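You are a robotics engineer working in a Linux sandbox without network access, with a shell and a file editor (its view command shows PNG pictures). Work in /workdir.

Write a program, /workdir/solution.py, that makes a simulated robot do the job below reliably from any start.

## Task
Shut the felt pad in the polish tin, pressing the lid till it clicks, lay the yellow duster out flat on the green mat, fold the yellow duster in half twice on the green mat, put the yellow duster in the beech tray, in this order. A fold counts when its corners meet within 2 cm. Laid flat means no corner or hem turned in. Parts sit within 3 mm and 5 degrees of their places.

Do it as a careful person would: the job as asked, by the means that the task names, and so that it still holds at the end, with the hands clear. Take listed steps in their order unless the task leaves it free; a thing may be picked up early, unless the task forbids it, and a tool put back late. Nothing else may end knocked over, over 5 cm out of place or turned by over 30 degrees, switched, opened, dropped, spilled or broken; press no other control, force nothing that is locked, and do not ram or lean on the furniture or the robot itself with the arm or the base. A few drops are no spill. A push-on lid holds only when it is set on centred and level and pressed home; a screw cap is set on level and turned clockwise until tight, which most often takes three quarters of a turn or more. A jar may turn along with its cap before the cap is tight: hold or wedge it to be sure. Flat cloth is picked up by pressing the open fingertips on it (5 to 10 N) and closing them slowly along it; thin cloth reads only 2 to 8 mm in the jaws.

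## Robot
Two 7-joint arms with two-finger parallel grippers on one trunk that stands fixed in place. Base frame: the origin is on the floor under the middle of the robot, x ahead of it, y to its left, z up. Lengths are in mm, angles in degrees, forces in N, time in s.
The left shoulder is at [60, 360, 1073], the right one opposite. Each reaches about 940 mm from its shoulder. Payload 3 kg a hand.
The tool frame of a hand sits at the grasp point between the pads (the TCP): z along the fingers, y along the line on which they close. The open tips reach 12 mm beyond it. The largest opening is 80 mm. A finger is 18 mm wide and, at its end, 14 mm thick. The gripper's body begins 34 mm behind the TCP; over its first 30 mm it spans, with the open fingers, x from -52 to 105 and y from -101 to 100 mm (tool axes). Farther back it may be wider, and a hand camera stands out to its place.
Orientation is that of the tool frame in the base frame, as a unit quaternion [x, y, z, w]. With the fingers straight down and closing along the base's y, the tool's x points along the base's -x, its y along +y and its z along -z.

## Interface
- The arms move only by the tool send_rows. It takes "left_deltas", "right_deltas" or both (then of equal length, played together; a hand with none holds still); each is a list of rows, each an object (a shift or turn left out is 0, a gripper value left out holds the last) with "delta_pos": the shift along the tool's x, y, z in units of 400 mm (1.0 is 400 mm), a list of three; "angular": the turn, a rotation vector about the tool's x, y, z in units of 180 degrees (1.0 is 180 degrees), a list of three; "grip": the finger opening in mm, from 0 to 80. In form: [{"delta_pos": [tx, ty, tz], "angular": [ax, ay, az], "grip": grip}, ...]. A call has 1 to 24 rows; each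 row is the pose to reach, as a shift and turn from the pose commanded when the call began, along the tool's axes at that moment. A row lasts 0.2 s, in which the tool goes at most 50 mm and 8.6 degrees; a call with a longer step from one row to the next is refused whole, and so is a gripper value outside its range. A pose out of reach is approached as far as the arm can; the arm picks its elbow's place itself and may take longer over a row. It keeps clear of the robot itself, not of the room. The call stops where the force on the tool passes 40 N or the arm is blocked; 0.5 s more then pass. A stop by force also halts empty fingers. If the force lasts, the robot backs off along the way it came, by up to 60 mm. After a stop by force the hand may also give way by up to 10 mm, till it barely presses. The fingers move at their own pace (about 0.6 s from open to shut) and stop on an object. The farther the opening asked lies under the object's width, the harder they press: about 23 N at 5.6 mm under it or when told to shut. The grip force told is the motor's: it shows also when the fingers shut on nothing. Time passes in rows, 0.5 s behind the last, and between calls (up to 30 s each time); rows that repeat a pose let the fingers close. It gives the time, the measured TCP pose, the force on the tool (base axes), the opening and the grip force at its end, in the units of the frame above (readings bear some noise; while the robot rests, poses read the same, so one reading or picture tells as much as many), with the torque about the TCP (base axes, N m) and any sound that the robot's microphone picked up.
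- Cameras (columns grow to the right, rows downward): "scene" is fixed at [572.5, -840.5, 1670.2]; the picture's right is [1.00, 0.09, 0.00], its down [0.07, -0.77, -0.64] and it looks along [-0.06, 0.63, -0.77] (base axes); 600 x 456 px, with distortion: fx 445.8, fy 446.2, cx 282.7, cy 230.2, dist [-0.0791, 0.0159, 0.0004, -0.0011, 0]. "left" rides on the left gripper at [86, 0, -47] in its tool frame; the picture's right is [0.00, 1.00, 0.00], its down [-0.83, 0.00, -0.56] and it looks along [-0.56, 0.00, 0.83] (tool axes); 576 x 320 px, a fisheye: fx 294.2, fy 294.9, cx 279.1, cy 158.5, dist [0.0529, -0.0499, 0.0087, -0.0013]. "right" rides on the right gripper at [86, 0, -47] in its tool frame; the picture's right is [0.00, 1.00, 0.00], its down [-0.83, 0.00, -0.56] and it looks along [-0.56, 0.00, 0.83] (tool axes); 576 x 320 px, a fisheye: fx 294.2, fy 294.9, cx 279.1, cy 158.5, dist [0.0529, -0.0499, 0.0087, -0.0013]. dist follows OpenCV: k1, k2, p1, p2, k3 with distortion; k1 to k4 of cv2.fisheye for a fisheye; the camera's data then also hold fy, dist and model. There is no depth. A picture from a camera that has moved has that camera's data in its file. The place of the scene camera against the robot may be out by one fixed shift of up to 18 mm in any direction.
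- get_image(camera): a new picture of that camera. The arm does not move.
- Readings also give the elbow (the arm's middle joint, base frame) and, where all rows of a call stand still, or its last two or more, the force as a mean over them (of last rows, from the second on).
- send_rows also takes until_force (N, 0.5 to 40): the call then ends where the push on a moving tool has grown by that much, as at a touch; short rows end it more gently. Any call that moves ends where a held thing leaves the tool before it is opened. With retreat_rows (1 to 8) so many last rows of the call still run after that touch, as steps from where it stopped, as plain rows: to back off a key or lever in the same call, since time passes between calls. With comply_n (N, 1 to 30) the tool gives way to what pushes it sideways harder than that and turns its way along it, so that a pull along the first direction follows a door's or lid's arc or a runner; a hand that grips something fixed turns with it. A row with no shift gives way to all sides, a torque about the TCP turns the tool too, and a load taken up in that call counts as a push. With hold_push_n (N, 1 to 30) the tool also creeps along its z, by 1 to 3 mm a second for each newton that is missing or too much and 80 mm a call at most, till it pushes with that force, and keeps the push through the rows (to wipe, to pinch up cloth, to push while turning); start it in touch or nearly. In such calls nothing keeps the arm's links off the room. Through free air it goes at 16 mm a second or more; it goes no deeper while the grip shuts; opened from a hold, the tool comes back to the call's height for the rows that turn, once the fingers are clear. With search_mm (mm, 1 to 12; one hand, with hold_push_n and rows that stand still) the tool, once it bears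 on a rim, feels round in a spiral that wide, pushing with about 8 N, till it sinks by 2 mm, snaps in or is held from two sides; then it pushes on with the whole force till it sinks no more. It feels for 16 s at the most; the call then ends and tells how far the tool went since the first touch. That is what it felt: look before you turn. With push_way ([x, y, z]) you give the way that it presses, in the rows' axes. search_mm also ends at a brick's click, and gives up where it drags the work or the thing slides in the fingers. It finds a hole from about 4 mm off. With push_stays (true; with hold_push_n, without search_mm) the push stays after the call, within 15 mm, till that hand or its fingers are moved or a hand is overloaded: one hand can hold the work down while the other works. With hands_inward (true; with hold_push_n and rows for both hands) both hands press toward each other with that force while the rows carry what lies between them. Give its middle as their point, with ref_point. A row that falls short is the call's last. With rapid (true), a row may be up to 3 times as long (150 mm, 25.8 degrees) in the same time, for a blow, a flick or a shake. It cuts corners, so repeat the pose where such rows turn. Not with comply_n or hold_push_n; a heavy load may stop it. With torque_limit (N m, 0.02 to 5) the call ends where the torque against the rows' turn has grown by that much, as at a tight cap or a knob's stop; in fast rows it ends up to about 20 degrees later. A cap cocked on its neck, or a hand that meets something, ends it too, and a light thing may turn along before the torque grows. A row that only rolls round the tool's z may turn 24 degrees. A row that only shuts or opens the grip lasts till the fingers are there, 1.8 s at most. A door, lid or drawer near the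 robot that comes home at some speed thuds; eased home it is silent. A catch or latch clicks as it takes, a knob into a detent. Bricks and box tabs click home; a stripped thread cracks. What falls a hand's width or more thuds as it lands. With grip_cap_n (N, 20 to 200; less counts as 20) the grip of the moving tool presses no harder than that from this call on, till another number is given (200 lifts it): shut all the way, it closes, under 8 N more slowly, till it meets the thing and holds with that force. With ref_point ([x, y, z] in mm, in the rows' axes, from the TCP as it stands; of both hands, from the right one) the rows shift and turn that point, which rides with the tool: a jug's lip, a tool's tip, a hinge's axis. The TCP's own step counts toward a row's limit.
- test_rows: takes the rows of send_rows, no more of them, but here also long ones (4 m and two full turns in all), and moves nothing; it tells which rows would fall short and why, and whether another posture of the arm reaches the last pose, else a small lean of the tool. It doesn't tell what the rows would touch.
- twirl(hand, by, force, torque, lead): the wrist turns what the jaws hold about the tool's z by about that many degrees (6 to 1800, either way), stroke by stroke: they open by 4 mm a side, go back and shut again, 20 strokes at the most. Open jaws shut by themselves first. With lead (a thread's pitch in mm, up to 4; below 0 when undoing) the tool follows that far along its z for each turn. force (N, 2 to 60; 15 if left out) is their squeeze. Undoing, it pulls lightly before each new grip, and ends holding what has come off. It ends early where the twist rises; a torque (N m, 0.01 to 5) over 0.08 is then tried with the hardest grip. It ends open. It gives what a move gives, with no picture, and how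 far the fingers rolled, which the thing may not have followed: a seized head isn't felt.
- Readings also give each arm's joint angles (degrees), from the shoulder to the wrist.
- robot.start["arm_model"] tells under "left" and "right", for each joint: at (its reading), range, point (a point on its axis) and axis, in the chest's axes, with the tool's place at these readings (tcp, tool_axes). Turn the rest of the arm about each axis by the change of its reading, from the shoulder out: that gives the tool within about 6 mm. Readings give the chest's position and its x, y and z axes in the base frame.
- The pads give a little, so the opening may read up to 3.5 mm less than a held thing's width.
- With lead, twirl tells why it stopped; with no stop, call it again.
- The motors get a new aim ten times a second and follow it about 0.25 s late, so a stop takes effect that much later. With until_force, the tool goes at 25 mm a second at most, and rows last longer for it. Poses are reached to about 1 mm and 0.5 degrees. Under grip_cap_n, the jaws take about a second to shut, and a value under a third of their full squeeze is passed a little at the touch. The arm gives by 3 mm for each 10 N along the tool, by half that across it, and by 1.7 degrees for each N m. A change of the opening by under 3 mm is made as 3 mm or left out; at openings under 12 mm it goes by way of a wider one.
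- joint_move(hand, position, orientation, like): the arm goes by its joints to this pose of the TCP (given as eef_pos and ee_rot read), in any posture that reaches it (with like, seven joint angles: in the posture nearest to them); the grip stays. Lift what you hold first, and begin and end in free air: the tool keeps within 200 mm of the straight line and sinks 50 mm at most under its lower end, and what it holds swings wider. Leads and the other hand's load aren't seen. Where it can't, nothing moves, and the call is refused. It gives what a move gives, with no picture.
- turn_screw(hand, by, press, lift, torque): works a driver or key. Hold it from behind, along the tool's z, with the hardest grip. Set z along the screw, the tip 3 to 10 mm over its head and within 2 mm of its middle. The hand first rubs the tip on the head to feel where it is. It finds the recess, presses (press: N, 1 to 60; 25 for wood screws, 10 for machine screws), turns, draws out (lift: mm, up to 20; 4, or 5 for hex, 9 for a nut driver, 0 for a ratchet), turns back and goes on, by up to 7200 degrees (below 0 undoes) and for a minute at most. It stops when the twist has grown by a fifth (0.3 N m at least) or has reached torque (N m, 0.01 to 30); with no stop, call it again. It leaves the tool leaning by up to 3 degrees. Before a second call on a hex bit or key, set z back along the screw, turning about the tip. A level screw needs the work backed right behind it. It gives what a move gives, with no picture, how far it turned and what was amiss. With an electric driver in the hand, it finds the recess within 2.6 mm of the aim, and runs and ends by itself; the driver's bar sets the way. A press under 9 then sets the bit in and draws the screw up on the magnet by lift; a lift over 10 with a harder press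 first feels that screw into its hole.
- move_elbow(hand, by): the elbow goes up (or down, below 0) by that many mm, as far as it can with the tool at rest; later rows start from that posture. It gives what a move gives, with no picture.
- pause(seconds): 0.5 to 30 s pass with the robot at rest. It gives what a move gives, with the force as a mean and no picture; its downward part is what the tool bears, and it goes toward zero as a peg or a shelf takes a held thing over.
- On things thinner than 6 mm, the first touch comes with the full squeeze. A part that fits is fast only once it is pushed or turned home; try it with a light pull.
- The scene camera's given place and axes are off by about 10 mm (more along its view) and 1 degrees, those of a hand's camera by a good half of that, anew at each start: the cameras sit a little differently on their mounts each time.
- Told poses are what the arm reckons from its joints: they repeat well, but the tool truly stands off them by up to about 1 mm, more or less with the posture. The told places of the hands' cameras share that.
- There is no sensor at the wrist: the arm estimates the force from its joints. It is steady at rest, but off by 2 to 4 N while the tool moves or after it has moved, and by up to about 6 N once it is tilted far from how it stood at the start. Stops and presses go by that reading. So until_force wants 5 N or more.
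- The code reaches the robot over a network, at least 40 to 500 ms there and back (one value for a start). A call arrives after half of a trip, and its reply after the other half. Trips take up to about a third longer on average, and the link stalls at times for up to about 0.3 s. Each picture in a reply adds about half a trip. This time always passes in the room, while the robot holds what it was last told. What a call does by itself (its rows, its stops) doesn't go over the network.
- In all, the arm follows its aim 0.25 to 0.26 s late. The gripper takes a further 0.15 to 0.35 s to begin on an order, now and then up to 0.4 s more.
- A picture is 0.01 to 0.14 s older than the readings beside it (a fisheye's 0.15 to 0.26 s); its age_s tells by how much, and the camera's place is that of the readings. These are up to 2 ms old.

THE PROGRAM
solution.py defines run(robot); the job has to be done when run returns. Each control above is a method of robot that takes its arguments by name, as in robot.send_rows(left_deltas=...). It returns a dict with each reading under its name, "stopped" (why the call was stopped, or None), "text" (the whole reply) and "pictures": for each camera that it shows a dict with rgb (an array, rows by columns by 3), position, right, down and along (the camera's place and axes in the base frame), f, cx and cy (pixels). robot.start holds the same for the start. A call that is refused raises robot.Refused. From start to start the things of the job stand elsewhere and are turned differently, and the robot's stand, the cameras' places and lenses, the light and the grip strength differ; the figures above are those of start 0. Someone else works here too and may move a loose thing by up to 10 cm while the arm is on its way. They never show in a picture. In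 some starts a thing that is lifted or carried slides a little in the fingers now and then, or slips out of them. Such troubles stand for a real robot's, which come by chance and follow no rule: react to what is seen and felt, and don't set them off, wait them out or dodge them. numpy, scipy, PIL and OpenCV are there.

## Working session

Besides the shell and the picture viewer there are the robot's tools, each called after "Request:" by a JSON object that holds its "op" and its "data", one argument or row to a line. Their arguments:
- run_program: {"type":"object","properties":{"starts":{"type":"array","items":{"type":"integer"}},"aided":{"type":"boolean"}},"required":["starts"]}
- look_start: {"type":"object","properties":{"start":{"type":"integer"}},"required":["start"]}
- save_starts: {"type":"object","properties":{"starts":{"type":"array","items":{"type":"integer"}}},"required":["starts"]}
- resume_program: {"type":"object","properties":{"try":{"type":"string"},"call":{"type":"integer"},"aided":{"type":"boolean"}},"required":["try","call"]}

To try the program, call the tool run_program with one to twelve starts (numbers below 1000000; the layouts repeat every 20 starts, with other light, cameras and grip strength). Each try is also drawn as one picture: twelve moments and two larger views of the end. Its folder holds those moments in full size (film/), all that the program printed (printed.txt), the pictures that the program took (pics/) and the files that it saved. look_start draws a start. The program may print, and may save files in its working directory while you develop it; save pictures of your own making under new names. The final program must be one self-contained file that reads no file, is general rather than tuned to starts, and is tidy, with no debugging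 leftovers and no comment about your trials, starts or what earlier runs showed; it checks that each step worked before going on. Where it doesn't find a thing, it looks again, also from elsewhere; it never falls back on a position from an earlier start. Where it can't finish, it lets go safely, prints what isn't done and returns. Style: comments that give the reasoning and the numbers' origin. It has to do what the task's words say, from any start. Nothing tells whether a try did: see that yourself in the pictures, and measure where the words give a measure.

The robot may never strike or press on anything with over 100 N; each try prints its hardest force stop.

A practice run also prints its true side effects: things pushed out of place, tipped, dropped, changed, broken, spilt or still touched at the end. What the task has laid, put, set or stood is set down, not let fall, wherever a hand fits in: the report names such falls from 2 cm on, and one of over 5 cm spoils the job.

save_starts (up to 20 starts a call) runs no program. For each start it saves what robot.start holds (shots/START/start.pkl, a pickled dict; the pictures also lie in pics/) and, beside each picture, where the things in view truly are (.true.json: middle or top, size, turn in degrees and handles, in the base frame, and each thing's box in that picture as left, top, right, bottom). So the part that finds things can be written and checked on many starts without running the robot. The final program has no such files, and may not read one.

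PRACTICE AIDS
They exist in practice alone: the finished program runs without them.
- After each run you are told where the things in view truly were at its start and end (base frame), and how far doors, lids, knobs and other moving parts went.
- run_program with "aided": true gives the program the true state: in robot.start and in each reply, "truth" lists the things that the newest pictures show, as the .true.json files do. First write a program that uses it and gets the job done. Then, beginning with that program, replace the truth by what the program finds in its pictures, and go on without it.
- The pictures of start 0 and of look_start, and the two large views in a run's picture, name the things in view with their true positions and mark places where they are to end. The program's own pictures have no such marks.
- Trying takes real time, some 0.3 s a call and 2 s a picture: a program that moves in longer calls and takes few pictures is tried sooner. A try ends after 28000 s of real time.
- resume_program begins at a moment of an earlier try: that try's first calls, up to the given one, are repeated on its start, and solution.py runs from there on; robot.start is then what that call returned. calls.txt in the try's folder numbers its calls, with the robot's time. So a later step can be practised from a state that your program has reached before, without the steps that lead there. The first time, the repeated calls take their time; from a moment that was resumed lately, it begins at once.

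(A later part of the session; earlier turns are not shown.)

```bash
cd /workdir; cat fin/c_vision.py
```

```text
# ---------------------------------------------------------------- pictures

# Colours are told apart by r = log(R/G) and b = log(B/G), taken relative to the grey bench, which
# neither exposure nor shadow changes much. Typical (r, b): mat (-0.3, -0.2), tray (0.3, -0.3),
# board (0.2, -0.1), duster (0.2, -0.65), inside of the tin (0.35, -0.75), lid and tin (0.8, -0.1).
COLOURS = {
    'grey': lambda r, b: (abs(r) < 0.11) & (abs(b) < 0.12),
    'green': lambda r, b: (r < -0.13) & (b < -0.04),
    'wood': lambda r, b: (r > 0.1) & (r < 0.55) & (r + b > -0.2),
    'yellow': lambda r, b: (r > 0.04) & (b < -0.28) & (r + b < -0.17),
    'amber': lambda r, b: (r > 0.12) & (b < -0.25),
    'pale': lambda r, b: (abs(r) < 0.22) & (abs(b) < 0.28),
    'red': lambda r, b: (r > 0.35) & (b > -0.4),
}
# Edges are located in plain sums of R, G and B, in which blur moves an edge to neither side.
LIGHT, REDNESS, WARMTH, DARK_RED = np.ones(3) / 3, np.array([1, -1, 0.0]), np.array([1, 0, -1.0]), np.array([-1, 0, 0.0])
NO_BLUE = np.array([2 / 3, 0, -1])           # high for both the amber and the black inside the tin, low for steel


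def chroma(rgb):
    logs = np.log(rgb + 4.0)       # the 4 counts keep the grain of dark pixels from swinging the ratios
    return logs[..., 0] - logs[..., 1], logs[..., 2] - logs[..., 1]


def bench_white(rgb):
    """Gains that make the bench grey: it is the commonest bright, nearly neutral colour in a wide view."""
    smooth = cv2.GaussianBlur(np.float32(rgb), (0, 0), 2)
    r, b = chroma(smooth)
    mode = np.zeros(2)
    for radius in (0.22, 0.16, 0.12, 0.08, 0.06):
        weight = (np.hypot(r - mode[0], b - mode[1]) < radius) * smooth[..., 1] ** 2 + 1e-9
        mode = np.array([np.average(r, weights=weight), np.average(b, weights=weight)])
    return np.float32([np.exp(-mode[0]), 1, np.exp(-mode[1])])


class Picture:
    """A picture from a hand's fisheye camera, read at points of the base frame."""

    def __init__(self, shot, white, mount):
        self.shot = shot
        self.rgb = cv2.GaussianBlur(np.float32(shot['rgb']), (0, 0), 0.8) * white
        self.remount(mount)

    def remount(self, mount):
        """mount: how the camera truly sits against its told place, as a shift and a turn in its own axes."""
        told = np.array([self.shot['right'], self.shot['down'], self.shot['along']], float)
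        self.origin = np.array(self.shot['position'], float) + mount[:3] @ told
        self.axes = Rotation.from_rotvec(mount[3:], degrees=True).as_matrix() @ told

    def sight(self, points):
        """The points in the camera's own axes."""
        return (points - self.origin) @ self.axes.T

    def colour(self, points):
        """R, G, B at the points; NaN where they are out of the picture."""
        shot, q = self.shot, self.sight(points)
        off = np.hypot(q[..., 0], q[..., 1]) + 1e-9
        angle = np.arctan2(off, q[..., 2])
        scale = angle * (1 + sum(k * angle ** (2 * i + 2) for i, k in enumerate(shot['dist']))) / off
        column = np.where(angle < 1.15, shot['f'] * scale * q[..., 0] + shot['cx'], -9)   # the lens model's range
        row = shot['fy'] * scale * q[..., 1] + shot['cy']
        shape = (-1, column.shape[-1])
        values = cv2.remap(self.rgb, np.float32(column).reshape(shape), np.float32(row).reshape(shape),
                           cv2.INTER_LINEAR, borderMode=cv2.BORDER_CONSTANT, borderValue=(np.nan,) * 3)
        return values.reshape(q.shape)

    def in_plain_view(self, points):
        """Whether all points are in the picture and above the open fingers, which begin 17 degrees under its axis."""
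        q = self.sight(points)
        behind_finger = (q[:, 1] > 0.29 * q[:, 2]) & (abs(q[:, 0]) > 0.25 * q[:, 2])
        return not (behind_finger.any() or np.isnan(self.colour(points)).any())

    def shows(self, name, points):
        return COLOURS[name](*chroma(self.colour(points)))

    def blobs(self, name, centre, reach, z, cell=2.0):
        """Outlines (level points) of the patches of a colour on the plane z around a place, largest first."""
        grid = plane(centre, reach, z, cell)
        mask = cv2.morphologyEx(np.uint8(self.shows(name, grid)), cv2.MORPH_OPEN, np.ones((3, 3), np.uint8))
        contours = cv2.findContours(mask, cv2.RETR_EXTERNAL, cv2.CHAIN_APPROX_NONE)[0]
        return [grid[c[:, 0, 1], c[:, 0, 0]] * [1, 1, 0] for c in sorted(contours, key=cv2.contourArea, reverse=True)]

    def edges(self, channel, points, normals, reach):
        """Where, along each normal, the channel falls most steeply, and how steeply (0 where unseen)."""
        pixel = np.median(np.linalg.norm(points - self.origin, axis=1)) / self.shot['f']
        steps = np.arange(-reach - 3 * pixel, reach + 3 * pixel, pixel / 3)
        profile = self.colour(points[:, None] + steps[:, None] * normals[:, None]) @ channel
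        fall = np.nan_to_num(-gaussian_filter1d(profile, 2.5, axis=1, order=1, mode='nearest')) * 3
        peak = np.argmax(fall[:, 9:-9], axis=1) + 9
        before, top, after = (fall[np.arange(len(points)), peak + k] for k in (-1, 0, 1))
        shift = np.clip((after - before) / (2 * np.maximum(2 * top - before - after, 1e-6)), -1, 1)
        return steps[peak] + shift * pixel / 3, top

    def silhouette(self, points, normals, low, high):
        """An upright wall shows its foot on the side that faces the camera, and its top on the other."""
        facing = np.sum((self.origin - points) * normals, axis=1) > 0
        return points + np.where(facing, low, high)[:, None] * Z


def plane(centre, reach, z, cell):
    steps = np.arange(-reach, reach + cell / 2, cell)
    x, y = np.meshgrid(centre[0] + steps, centre[1] + steps)
    return np.stack([x, y, np.full_like(x, z)], axis=-1)


def area(outline):
    return cv2.contourArea(np.float32(outline[:, :2]))


def robust_fit(design, offsets, scale):
    """Least squares that gives up on the points that lie well over `scale` off. Also marks those that fit."""
    fit = np.zeros(design.shape[1])
    for widen in (8, 4, 2, 1, 1, 1):
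        weight = 1 / (1 + ((offsets - design @ fit) / (scale * widen)) ** 2)
        fit = np.linalg.lstsq(design * weight[:, None], offsets * weight, rcond=1e-3)[0]
    return fit, abs(offsets - design @ fit) < 2 * scale


# ---------------------------------------------------------------- finding the things

def find_mat(pictures, centre, reach):
    """Rough extent of the mat: the bounds of the large green patches. Things on it only cut into its sides."""
    patches = [o for p in pictures for o in p.blobs('green', centre, reach, BENCH, 4.0)[:1] if area(o) > 200 ** 2]
    if not patches:
        return None
    points = np.vstack(patches)
    low, high = np.percentile(points, 2, axis=0), np.percentile(points, 98, axis=0)
    return Box((low + high) / 2, 0, *MAT)


def calibrate(pictures, mat):
    """Fit both cameras' mounts and the mat's place so that all pictures agree on where the mat's sides are.

    The told camera places are out by some 6 mm and 0.6 degrees, several times what the lid and the hems
    allow. Turning the hand between pictures separates a camera's shift from the mat's; changing its height
    separates shift from tilt. Returns the mounts, the mat and the typical miss in pixels."""
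    guess = np.concatenate([np.zeros(12), mat.centre[:2]])
    for reach in (24, 5):
        points, normals = mat.rim()
        seen = []
        for hand, picture in pictures:
            offset, steep = picture.edges(DARK_RED, points + BENCH * Z, normals, reach)
            found = points + BENCH * Z + offset[:, None] * normals
            keep = (steep > 3) & picture.shows('green', found - 7 * normals) & picture.shows('grey', found + 7 * normals)
            seen.append((HANDS.index(hand), picture, picture.sight(found[keep]), normals[keep], points[keep] - mat.centre))

        def misses(trial):
            parts = [0.2 * trial[:12] / np.tile([6, 6, 6, 0.6, 0.6, 0.6], 2)]     # a weak pull to the told places
            for index, picture, rays, outward, rim in seen:
                picture.remount(trial[6 * index:6 * index + 6])
                rays = rays @ picture.axes
                rays = rays * ((BENCH - picture.origin[2]) / rays[:, 2:])
                miss = np.sum((picture.origin + rays - flat(trial[12:]) - rim) * outward, axis=1)
                parts.append(miss * picture.shot['f'] / np.linalg.norm(rays, axis=1))
            return np.concatenate(parts)

        for scale in (4.0, 0.5):
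            guess = least_squares(misses, guess, loss='cauchy', f_scale=scale).x
        left = abs(misses(guess)[12:])
        mat = Box(guess[12:], 0, *MAT)
    return dict(zip(HANDS, guess[:12].reshape(2, 6))), mat, np.median(left) if len(left) > 300 else np.inf


def find_bench_edge(pictures, mat):
    """x of the bench's near edge: the drop in brightness beyond the grey strip in front of the mat."""
    points = mat.centre + BENCH * Z - (mat.long / 2 + 28) * X + np.linspace(-200, 200, 80)[:, None] * Y
    found = []
    for picture in pictures:
        offset, steep = picture.edges(LIGHT, points, np.tile(-X, (len(points), 1)), 18)
        edge = points - offset[:, None] * X
        found += list(edge[(steep > 4) & picture.shows('grey', edge + 7 * X), 0])
    return float(np.median(found)) if len(found) > 20 else None


def find_tray(picture, near, reach=350):
    for outline in picture.blobs('wood', near, reach, BENCH + TRAY_HIGH / 2):
        box = Box.around(outline)
        if max(abs(box.long - TRAY_SIDE), abs(box.wide - TRAY_SIDE)) > 30:
            continue
        for search in (14, 5):
            box = Box(box.centre, box.angle, TRAY_SIDE, TRAY_SIDE)
            points, normals = box.rim(40)
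            offset, steep = picture.edges(WARMTH, picture.silhouette(points, normals, BENCH, BENCH + TRAY_HIGH), normals, search)
            lever = np.cross(points - box.centre, normals)[:, 2] * np.radians(1)
            keep = steep > 2
            fit, good = robust_fit(np.c_[normals[:, :2], lever, np.ones(len(lever))][keep], offset[keep], 1.2)
            box = Box(box.centre + flat(fit), box.angle + fit[2], TRAY_SIDE, TRAY_SIDE)
        if good.sum() > 70:
            return box
    return None


def find_board(picture, near):
    """The rectangle that covers most wood and least bench or mat. What the duster hides counts for nothing."""
    def best(centre, reach, cell, angles):
        fits = []
        for angle in angles:
            grid = plane(np.zeros(3), reach, 0, cell) @ [heading(angle), heading(angle + 90), Z] + centre + (BENCH + BOARD_HIGH) * Z
            r, b = chroma(picture.colour(grid))
            wood, bare = COLOURS['wood'](r, b), COLOURS['grey'](r, b) | COLOURS['green'](r, b)
            size = int(BOARD[0] / cell), int(BOARD[1] / cell)
            wood, bare = (cv2.blur(np.float32(mask), size, borderType=cv2.BORDER_CONSTANT) for mask in (wood, bare))
            peak = np.unravel_index(np.argmax(wood - bare), wood.shape)
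            fits.append((wood[peak], bare[peak], Box(grid[peak], angle, *BOARD)))
        return max(fits, key=lambda fit: fit[0] - fit[1])

    board = best(near, 400, 170 / 35, range(-40, 41, 4))[2]
    wood, bare, board = best(board.centre, 205, 170 / 85, board.angle + np.arange(-4, 4.1, 0.5))
    # Glare makes up to a sixth of the polished top look bare. The tray is of wood too, but lies beyond the mat.
    sound = wood > 0.25 and bare < 0.2 and board.centre[1] > near[1] - 200
    return board if sound and picture.in_plain_view(board.corners() + (BENCH + BOARD_HIGH) * Z) else None


def find_duster(picture, near, high):
    """Outline of the duster, taken to lie so high above the bench, or None."""
    patches = picture.blobs('yellow', near, 400, BENCH + high, 1.5)
    return patches[0] if patches and area(patches[0]) > 110 ** 2 else None


def corners_of(outline):
    """The points that lie farthest along the box's diagonals: near right, far right, far left, near left."""
    box = Box.around(outline)
    return np.array([outline[np.argmax(outline @ (a * box.along + b * box.across))]
                     for a, b in ((-1, -1), (1, -1), (1, 1), (-1, 1))])


def blunt_corners(outline):
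    """Which corners are turned in. 8 mm from its tip a right angle is 16 mm wide, and blur adds up to 7 mm."""
    corners = corners_of(outline)
    ways = [unit(corner - corners.mean(axis=0)) for corner in corners]
    return [index for index, (corner, way) in enumerate(zip(corners, ways))
            if np.ptp(outline[(corner - outline) @ way < 8] @ left_of(way)) > 27]


class Ring(NamedTuple):
    """An outline of a round thing: an upright wall from `foot` to `top` above the bench, across which `channel` falls."""
    radius: float
    foot: float
    top: float
    channel: np.ndarray
    near_only: bool = False        # only the side toward the camera shows it


class Round(NamedTuple):
    """A round thing shows a disc of its colour that stands out by `contrast` in a sum of the logs of R, G and B."""
    radius: float
    high: float
    colour: str
    logs: tuple
    contrast: float
    rings: list


TIN_WALL = [Ring(TIN_RADIUS, 0, 0, REDNESS, True), Ring(TIN_RADIUS, TIN_RED, TIN_RED, -REDNESS, True)]
TIN_RINGS = TIN_WALL + [Ring(TIN_MOUTH, TIN_HIGH, TIN_HIGH, NO_BLUE)]
ROUND = {
    'pad': Round(PAD_RADIUS, PAD_HIGH, 'pale', (0.5, 0.5, 0), 0.06, [Ring(PAD_RADIUS, PAD_HIGH, PAD_HIGH, LIGHT)]),
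    'lid': Round(LID_RADIUS, LID_HIGH, 'red', (1, -2, 1), 0.3, [Ring(LID_RADIUS, 0, LID_HIGH, REDNESS)]),
    'empty tin': Round(TIN_MOUTH, TIN_HIGH, 'amber', (0, 1, -1), 0.2, TIN_RINGS),
    'filled tin': Round(PAD_RADIUS, TIN_HIGH - 2, 'pale', (0.5, 0.5, 0), 0.06, TIN_RINGS),
    'shut tin': Round(LID_RADIUS, SHUT_HIGH, 'red', (1, -2, 1), 0.3,
                      [Ring(LID_RADIUS, SHUT_HIGH - LID_HIGH, SHUT_HIGH, REDNESS)]),
}


def discs(picture, thing, near, reach):
    """Places where a disc of the thing's size stands out on most sides, the clearest first."""
    grid = plane(near, reach, BENCH + thing.high, 2.0)
    value = cv2.GaussianBlur(np.log(picture.colour(grid) + 4) @ thing.logs, (0, 0), 0.8)

    def around(radius):
        shifts = np.int_(np.round(radius / 2 * heading(np.arange(0.0, 360, 30))[:, :2]))
        return np.array([np.roll(value, shift, (1, 0)) for shift in shifts])

    # The weakest third of the directions is left out: the thing's own wall shows there.
    contrast = np.sort(np.nan_to_num(around(thing.radius - 5) - around(thing.radius + 5)), axis=0)[4:].mean(axis=0) \
        * (np.sort(np.nan_to_num(value - around(thing.radius + 5)), axis=0)[4] > thing.contrast)
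    peaks = (contrast > thing.contrast) & (contrast == cv2.dilate(contrast, np.ones((21, 21), np.uint8)))
    peaks &= cv2.blur(np.float32(picture.shows(thing.colour, grid)), (9, 9)) > 0.6
    return [flat(p) for p in grid[peaks][np.argsort(-contrast[peaks])]]


def fit_rings(picture, centre, rings):
    """Centre of a round thing from its outlines, and the share of their points that agree with it."""
    normals = heading(np.arange(0.0, 360, 5))
    pixel = length(picture.origin - centre - BENCH * Z) / picture.shot['f']
    for search in (8.0, 4.0, 2.0):
        toward = flat(picture.origin - centre)
        facing = normals @ toward > max(TIN_RADIUS + 8, 0.35 * length(toward))     # from straight above, no wall shows
        design, offsets, total = [], [], 0
        for ring in rings:
            if ring.near_only and not facing.any():
                continue
            chosen = normals[facing] if ring.near_only else normals
            points = picture.silhouette(centre + ring.radius * chosen, chosen, BENCH + ring.foot, BENCH + ring.top)
            offset, steep = picture.edges(ring.channel, points, chosen, search)
            keep = steep > max(1.5, 0.25 * np.percentile(steep, 75))
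            design.append(chosen[keep, :2])
            offsets.append(offset[keep])
            total += len(chosen)
        if not total:
            return centre, 0.0
        fit, good = robust_fit(np.vstack(design), np.concatenate(offsets), 0.3 * pixel + search / 5)
        centre = centre + flat(fit)
    return centre, good.sum() / total


def find_round(picture, name, near, reach):
    """Centre of the pad, the lid or the tin, or None. Discs propose places; the outlines decide."""
    fits = [fit_rings(picture, place, ROUND[name].rings) for place in discs(picture, ROUND[name], near, reach)[:12]]
    centre, share = max(fits, key=lambda fit: fit[1], default=(None, 0))
    return centre if share > 0.62 else None      # a like thing of another height agrees in three fifths of the points at most
```

```bash
cd /workdir; sed -n 1,400p fin/d_job.py
```

```text
# ---------------------------------------------------------------- planning

class Grasp(NamedTuple):
    """How a round thing is taken: height of the TCP above the bench, jaw opening before, grip force."""
    high: float
    opening: float
    force: float


# The pad is held by its upper edge so that it hangs into the tin while the tips stay above the rim.
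# The lid is held with the tips 4 mm above its skirt's edge.
GRASPS = {'pad': Grasp(22.5, 56, 20), 'lid': Grasp(16, 74, 40), 'tin': Grasp(34, 74, 40)}
CARRY = BENCH + 78                 # a held pad passes 15 mm over the tin's rim, and has not far to fall


def plan_grasp(place, grasp, lean, others, tray, yaw_now, spare):
    """The reachable aim at a round thing that keeps fingers and palm clearest of its neighbours, or None."""
    fingers = [(x, side * (grasp.opening / 2 + y), TIP) for x in (-9, 9) for y in (0, FINGER) for side in (-1, 1)]
    palm = [(x, y, -34) for x in (-52, 0, 52, 105) for y in (-100, -50, 0, 50, 100)]
    choices = []
    for yaw in bearing(place - shoulder('right')) + np.arange(20, 201, 10):      # within the last joint's range
        aim = Aim(place + (BENCH + grasp.high) * Z, yaw, pitch=lean)
        if spare_reach('right', aim) > spare:
            room = min(min([max(tray.gap(p), p[2] - BENCH - TRAY_HIGH)] +
                           [max(length(flat(p) - other) - LID_RADIUS, p[2] - BENCH - high) for other, high in others])
                       for p in aim.at + aim.turn().apply(fingers + palm))
            choices.append((abs(yaw - yaw_now) / 100 - min(room, 8), aim))
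    return min(choices, key=lambda choice: choice[0], default=(None, None))[1]


def tray_at(x, y, angle):
    return Box((x, y), angle, TRAY_SIDE, TRAY_SIDE)


def right_of(tray, limit):
    """Poses of the tray that lie just to the right of y = limit."""
    return [tray_at(tray.centre[0] + forward, limit - tray_at(0, 0, angle).corners()[:, 1].max(), angle)
            for angle in (tray.angle, tray.angle / 2, 0) for forward in range(-30, 201, 10)]


def plan_tray_route(tray, ends, tin):
    """The stops of the shortest way, straight or round a corner, to slide the tray past the tin to one of the ends, or None."""
    routes = []
    for end in ends:
        for route in ([end], [tray_at(end.centre[0], tray.centre[1], end.angle), end],
                      [tray_at(tray.centre[0], end.centre[1], tray.angle), end]):
            legs = list(zip([tray] + route, route))
            gap = min(a.toward(b, share).gap(tin) - LID_RADIUS for a, b in legs for share in np.linspace(0.1, 1, 10))
            cost = sum(length(b.centre - a.centre) + abs(b.angle - a.angle) + 30 for a, b in legs)
            if gap > 8:
                routes.append((cost + 20 * max(0, 20 - gap), route))
    return min(routes, key=lambda route: route[0], default=(None, None))[1]


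def is_flat(outline, leeway):
    """With 3 mm of leeway the duster is taut and square. Even with 9 mm, a hem turned in by 15 mm shortens a side too much."""
    corners = corners_of(outline)
    sides = np.linalg.norm(corners - np.roll(corners, 1, axis=0), axis=1)
    diagonals = np.linalg.norm(corners[:2] - corners[2:], axis=1)
    return sides.min() > CLOTH - 4 - leeway and diagonals.min() > CLOTH * 2 ** 0.5 - 2 - leeway \
        and np.ptp(diagonals) < 5 + leeway and area(outline) > 0.95 * CLOTH ** 2


def is_even(outline, half):
    """Whether the corners of a fold meet. A side whose ends miss by 20 mm is 10 mm longer than `half`."""
    box = Box.around(outline)
    along, across = np.array([box.along, box.across]) @ (outline - box.centre).T
    return all(abs(np.ptp(along[side * across > box.wide / 2 - 30]) - half) < 10 for side in (-1, 1))


def upright(hand, at, turned=0.0, grip=None):
    """Fingers straight down and closing along x, with the camera on the outer side, away from the other hand."""
    return Aim(at, turned - 90 * SIDE[hand], grip=grip)


def other(hand):
    return HANDS[hand == 'left']


# ---------------------------------------------------------------- the job

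ON_CLOTH = BENCH + TIP + 3         # TCP height at which upright fingertips just meet the cloth


class Job:
    def __init__(self, robot):
        self.arms = Arms(robot)
        self.white, self.mount = {}, dict.fromkeys(HANDS, np.zeros(6))
        self.mat = self.edge = self.tray = self.lane = self.hem_line = self.outline = None
        self.places = {}           # where the pad, the lid and the tin were last seen
        self.held = self.width = None      # the aim at which the round thing in the right hand was taken, and its reading
        self.tray_moves, self.tray_way_home, self.tin_home = [], [], None

    # ------------------------------------------------------------ looking

    def look(self, hand):
        shot = self.arms.shot(hand)
        if hand not in self.white:
            self.white[hand] = bench_white(shot['rgb'])
        return Picture(shot, self.white[hand], self.mount[hand])

    def view(self, hand, aim):
        """A picture from the aim, or from as near to it as the arm gets."""
        aim = within_reach(hand, aim)
        self.stand_aside(other(hand), aim.at)
        self.arms.fly(hand, aim, 10)
        return self.look(hand)

    def stand_aside(self, hand, place):
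        """Keep a hand out of the way, and out of the picture, of the other one when that goes to the place."""
        if SIDE[hand] * (self.arms.pose(hand).at - place)[1] < 370:
            self.arms.fly(hand, Aim(np.array([480, place[1] + 400 * SIDE[hand], BENCH + 270]), -60 * SIDE[hand]), 20)

    def search(self, what, hand, aims, finder):
        """Look from one place after another until the finder has the thing."""
        for aim in aims:
            found = finder(self.view(hand, aim))
            if found is not None:
                return found
        raise Unfinished(f'{what} is nowhere to be seen')

    def overhead(self, place, yaw, pitch=20):
        """From 370 mm up and pitched by 20 degrees, a camera sees 195 mm to either side of the TCP past the fingers."""
        return [Aim(flat(place) + [dx, dy, BENCH + 370], yaw + turn, pitch=pitch, grip=80)
                for dx, dy, turn in ((0, 0, 0), (0, -70, 0), (0, 70, 0), (-70, 0, -np.sign(yaw) * 60), (70, 0, 0))]

    def survey(self):
        """Find the mat, calibrate both cameras on it, and find the bench's near edge."""
        for shift in (0, 100 * Y, -100 * X - 100 * Y):
            self.arms.move({hand: Aim(np.array([560, 280 * SIDE[hand], BENCH + 390]) + shift, 0, pitch=30, grip=80)
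                            for hand in HANDS}, within=20)
            pictures = [(hand, self.look(hand)) for hand in HANDS]
            mat = find_mat([picture for _, picture in pictures], 550 * X, 450)
            if mat is None:
                continue
            for hand in HANDS:
                for forward, high, yaw, pitch in ((0, 300, 80, 20), (170, 160, 0, 20), (-130, 160, 0, 20),
                                                  (-150, 150, -90, 10), (0, 370, -90, 20)):
                    aim = Aim(mat.centre + [forward, 0, BENCH + high], yaw * SIDE[hand], pitch=pitch)
                    pictures.append((hand, self.view(hand, aim)))
            mount, self.mat, miss = calibrate(pictures, mat)
            self.edge = find_bench_edge([picture for _, picture in pictures], self.mat)
            if miss < 0.6 and self.edge is not None:
                self.mount = mount
                return
        raise Unfinished('the mat and the edge of the bench could not be made out')

    def see_tray(self):
        near = self.tray.centre if self.tray else self.mat.centre + [-50, -280, 0]
        self.tray = self.search('the tray', 'right', self.overhead(near, 0), lambda picture: find_tray(picture, near))
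        return self.tray

    def see_board(self):
        near = self.mat.centre + [40, 240, 0]
        return self.search('the board', 'left', self.overhead(near, -90), lambda picture: find_board(picture, near))

    def see_duster(self, near, high=2.0):
        """The whole outline of the duster, seen by whichever hand gets above it."""
        for _ in range(4):
            # Near the trunk the arms are cramped, and the pictures are wide enough along x.
            spot = np.array([max(near[0], self.mat.centre[0] - 60), near[1], 0])
            hand = 'left' if spare_reach('left', self.overhead(spot, -90)[0]) > 25 else 'right'

            def finder(picture):
                outline = find_duster(picture, near, high)
                return None if outline is None else (outline, picture)
            outline, picture = self.search('the duster', hand, self.overhead(spot, -90 * SIDE[hand]), finder)
            near = Box.around(outline).centre
            if picture.in_plain_view(near + (outline - near) * 1.04 + (BENCH + high) * Z):
                break
        self.outline = outline
        return outline

    # ------------------------------------------------------------ the tin

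    def seek(self, name):
        """Find a round thing anywhere on the right part of the bench."""
        aims = [Aim(self.mat.centre + [dx, dy, BENCH + 340], yaw, pitch=10)
                for dx, dy, yaw in ((110, -320, 0), (150, -330, 90), (150, -150, 45), (-30, -300, 0))]
        self.places[name.split()[-1]] = self.search(
            f'the {name}', 'right', aims, lambda picture: find_round(picture, name, self.mat.centre + [150, -300, 0], 340))

    def grasp_at(self, key, place, grasp, lean, spare=12):
        others = [(spot, SHUT_HIGH if name == 'tin' else PAD_HIGH) for name, spot in self.places.items() if name != key]
        return plan_grasp(place, grasp, lean, others, self.tray, self.arms.pose('right').yaw, spare)

    def travel(self, aim):
        """To a place among the small things, at a height that clears them all."""
        self.arms.rise('right', CARRY)
        self.arms.move({'right': aim._replace(at=flat(aim.at) + CARRY * Z)}, step=30)

    def close_look(self, aim):
        """From 40 mm behind the place, it shows in the middle of the picture and clear of what the hand holds."""
        self.travel(within_reach('right', aim._replace(at=flat(aim.at) + 40 * heading(aim.yaw) + CARRY * Z)))
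        return self.look('right')

    def approach(self, name, grasp, target=None):
        """The aim at a round thing, once a close look finds it where it was last seen. It may get moved meanwhile.

        Far things need the hand to lean outward, and what is taken with a lean is level only at that lean."""
        key = name.split()[-1]
        for _ in range(6):
            leans = [self.held.pitch] if self.held else (0, 10, 20, 30)
            plans = (self.grasp_at(key, self.places[key], grasp, lean) for lean in leans
                     if target is None or self.grasp_at(key, target, grasp, lean))
            aim = next(filter(None, plans), None)
            if aim is None:
                raise Unfinished(f'the {name} is out of reach')
            found = find_round(self.close_look(aim), name, self.places[key], 120)
            if found is None:
                self.seek(name)
                continue
            moved, self.places[key] = length(found - self.places[key]), found
            if moved < 6:
                return aim._replace(at=found + aim.at[2] * Z)
        raise Unfinished(f'the {name} does not stay in one place')

    def take(self, name, target):
        """Take hold of a round thing, in a way that also reaches the target."""
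        grasp = GRASPS[name.split()[-1]]
        self.arms.grip(['right'], grasp.opening)
        aim = self.approach(name, grasp, target)
        self.travel(aim)
        self.arms.move({'right': aim.shifted(32 * Z)}, within=0.8)
        if self.arms.feel({'right': aim}, 10):
            raise Unfinished(f'a finger landed on the {name}')
        self.arms.grip(['right'], 0, grasp.force)
        if abs(self.arms.opening('right') + 1.5 - 2 * ROUND[name].radius) > 5:      # the pads give a little
            raise Unfinished(f'the {name} is not in the jaws')
        self.held, self.width = aim, self.arms.opening('right')

    def holds(self):
        return self.held is not None and self.arms.opening('right') > self.width - 4

    def bring(self, name, aim):
        """Carry what is held to above the aim, and make sure that it has not slipped out."""
        self.travel(aim)
        if not self.holds():
            raise Unfinished(f'the {name} slipped from the hand')

    def release(self):
        self.held = None
        self.arms.grip(['right'], min(80, self.arms.opening('right') + 16))
        self.arms.rise('right', CARRY)

    def set_down(self, aim):
        self.travel(aim)
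        self.arms.move({'right': aim.shifted(36 * Z)})         # there may be a tin hanging from a lid
        self.arms.feel({'right': aim.shifted(-2 * Z)})
        self.release()

    def free_right_hand(self):
        """What is still held goes back to where it was taken."""
        if self.holds():
            self.set_down(self.held)
        else:
            self.release()

    def draw_closer(self, key):
        """A thing at the very end of the arm's reach is gripped by its near half, leaning steeply, and slid nearer."""
        place, grasp = self.places[key], Grasp(19, GRASPS[key].opening + 6, 20)      # the tips' lowest edge 4 mm over the bench
        out = unit(place - shoulder('right'))
        aim = next(filter(None, (self.grasp_at(key, place - short * out, grasp, 44, -3) for short in range(0, 17, 2))), None)
        if aim is None:
            raise Unfinished(f'the {key} is out of reach')
        self.arms.grip(['right'], grasp.opening)
        self.travel(aim)
        self.arms.feel({'right': aim}, 10)
        self.arms.grip(['right'], 0, grasp.force)
        self.arms.move({'right': aim.shifted(-45 * out)}, step=10)
        self.places[key] = place - 45 * out
        self.release()

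    def start_over(self):
        self.free_right_hand()
        for key, place in self.places.items():
            if self.grasp_at(key, place, GRASPS['lid'], 30) is None:
                self.draw_closer(key)

    def persist(self, step, tidy, tries=4):
        """Try a step again after what went wrong has been tidied up."""
        for attempt in range(tries):
            try:
                return step()
            except Unfinished as trouble:
                if attempt == tries - 1:
                    raise
                print(f'Trying again: {trouble}.')
                tidy()

    def put_pad_in_tin(self):
        self.see_tray()
        for name in ('empty tin', 'pad', 'lid'):
            self.seek(name)
        self.persist(self.try_pad, self.start_over)
        del self.places['pad']

    def try_pad(self):
        self.take('pad', self.places['tin'])
        aim = self.approach('empty tin', Grasp(TIN_HIGH + TIP, 40, 0))
        # The jaws are wider than the mouth: stop with the tips' lowest edge 2 mm over the rim, 11 mm above the wax.
        aim = aim.shifted((2 + TIP * (np.cos(np.radians(aim.pitch)) - 1) + 9 * np.sin(np.radians(aim.pitch))) * Z)
        self.bring('pad', aim)
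        self.arms.move({'right': aim.shifted(16 * Z)}, within=0.8)
        bumped = self.arms.feel({'right': aim}, 8)
        centre, share = fit_rings(self.look('right'), self.places['tin'], TIN_WALL)
        if bumped and self.arms.pose('right').at[2] > aim.at[2] + 4 or share < 0.4 or length(centre - flat(aim.at)) > 4:
            raise Unfinished('the pad does not hang in the tin')
        self.release()
        if find_round(self.close_look(aim), 'filled tin', centre, 40) is None:
            raise Unfinished('the pad is not in the tin')

    def shut_tin(self):
        self.persist(self.try_lid, self.start_over)
        del self.places['lid']

    def try_lid(self):
        self.take('lid', self.places['tin'])
        aim = self.approach('filled tin', GRASPS['lid']._replace(high=GRASPS['lid'].high + SHUT_HIGH - LID_HIGH))
        self.bring('lid', aim)
        self.arms.move({'right': aim.shifted(17 * Z)}, within=0.5)           # the lid goes 11 mm over the neck
        if not self.arms.feel({'right': aim.shifted(-8 * Z)}, 6):
            raise Unfinished('the lid met no tin')
        heard = str(self.arms.state.get('heard'))
        pose = self.arms.pose('right')
        self.arms.play([{'right': pose}] * 10, hold_push_n=28, push_way=list(pose.turn().inv().apply(-Z)))
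        heard += str(self.arms.state.get('heard'))
        if 'snap' not in heard and 'click' not in heard:
            raise Unfinished('the lid did not click')
        self.release()
        found = find_round(self.close_look(aim), 'shut tin', self.places['tin'], 40)
        if found is None:
            raise Unfinished('the lid is not on the tin')
        self.places['tin'] = found

    # ------------------------------------------------------------ making room

    def carry_tin(self, place):
        def step():
            self.take('shut tin', place)
            self.set_down(self.grasp_at('tin', place, GRASPS['tin'], self.held.pitch))
            self.places['tin'] = place
        self.persist(step, self.start_over)

    def slide_tray(self, route):
        """By its left wall, without lifting it."""
        def on_wall(tray, high=23):
            return Aim(tray.centre + (TRAY_SIDE - TRAY_WALL) / 2 * tray.across + (BENCH + high) * Z, tray.angle)

        def step():
            tray = self.see_tray()
            self.stand_aside('left', on_wall(route[-1]).at)
            self.arms.move({'right': on_wall(tray, 100)._replace(grip=26)}, {'right': on_wall(tray, 45)}, within=1.5)
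            if self.arms.feel({'right': on_wall(tray)}, 10):
                raise Unfinished('a finger landed on the tray')
            self.arms.grip(['right'], 0)
            if self.arms.opening('right') < 3:
                raise Unfinished("the tray's wall is not in the jaws")
            self.arms.move(*({'right': on_wall(stop)} for stop in route), step=20, turn=4)
            self.tray = route[-1]
            self.release()
            if length(self.see_tray().centre - route[-1].centre) > 12:
                raise Unfinished('the tray did not follow the hand')
        self.persist(step, self.release, 3)

    def plan_tray_moves(self, home, tin):
        """Routes of the tray out of the lane, from there to where both hands reach into it, and home again, or None.

        That berth is 32 mm to the right of the folded duster. It keeps 37 mm from the bench's edge, where the camera
        of a hand that hooks the duster comes down low; nearer than x = 470 the right elbow would fold up fully."""
        berths = [tray_at(max(self.edge + 155, 470) + forward, self.hem_line - 230, 0) for forward in (30, 20, 10, 0)]
        berth = next((berth for berth in berths if berth.gap(tin) > LID_RADIUS + 15), berths[-1])
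        limit = self.lane[1] - 190
        out = plan_tray_route(home, right_of(home, limit), tin) if home.corners()[:, 1].max() > limit + 3 else []
        if out is None:
            return None
        over, back = (plan_tray_route(start, [berth], tin) for start in (([home] + out)[-1], home))
        return over and back and (out, over, back[-2::-1] + [home])

    def make_room(self):
        """Board and tray overlap the mat. Choose a lane for the duster between them and clear its right side.

        The duster sweeps 175 mm to either side of the lane. Within these bounds of the lane it lies wholly
        on the mat, and the board need never be pushed by more than the 5 cm that are allowed."""
        board = self.see_board()
        self.lane = self.mat.centre + np.clip(board.corners()[:, 1].min() - self.mat.centre[1] - 175, -30, 15) * Y
        # A wrist gets stuck within 230 mm of its shoulder, so hems are hooked as near the robot's middle as lane and mat allow.
        self.hem_line = np.clip(20, self.lane[1] - 25, min(self.lane[1] + 85, self.mat.centre[1] + 115))
        tray, tin = self.see_tray(), self.places['tin']
        swept = Box(self.lane, 0, 350, 330)
        for spot in [tin] + [tin + far * heading(way) for far in range(20, 201, 20) for way in (-90, -45, 0)]:
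            clear = swept.gap(spot) > LID_RADIUS and (spot is tin or (
                tray.gap(spot) > 60 and self.grasp_at('tin', spot, GRASPS['tin'], 0) and spot[1] > self.mat.centre[1] - 460))
            moves = clear and self.plan_tray_moves(tray, spot)
            if moves:
                break
        else:
            raise Unfinished('there is no room for the duster')
        out, *self.tray_moves = moves
        if spot is not tin:
```

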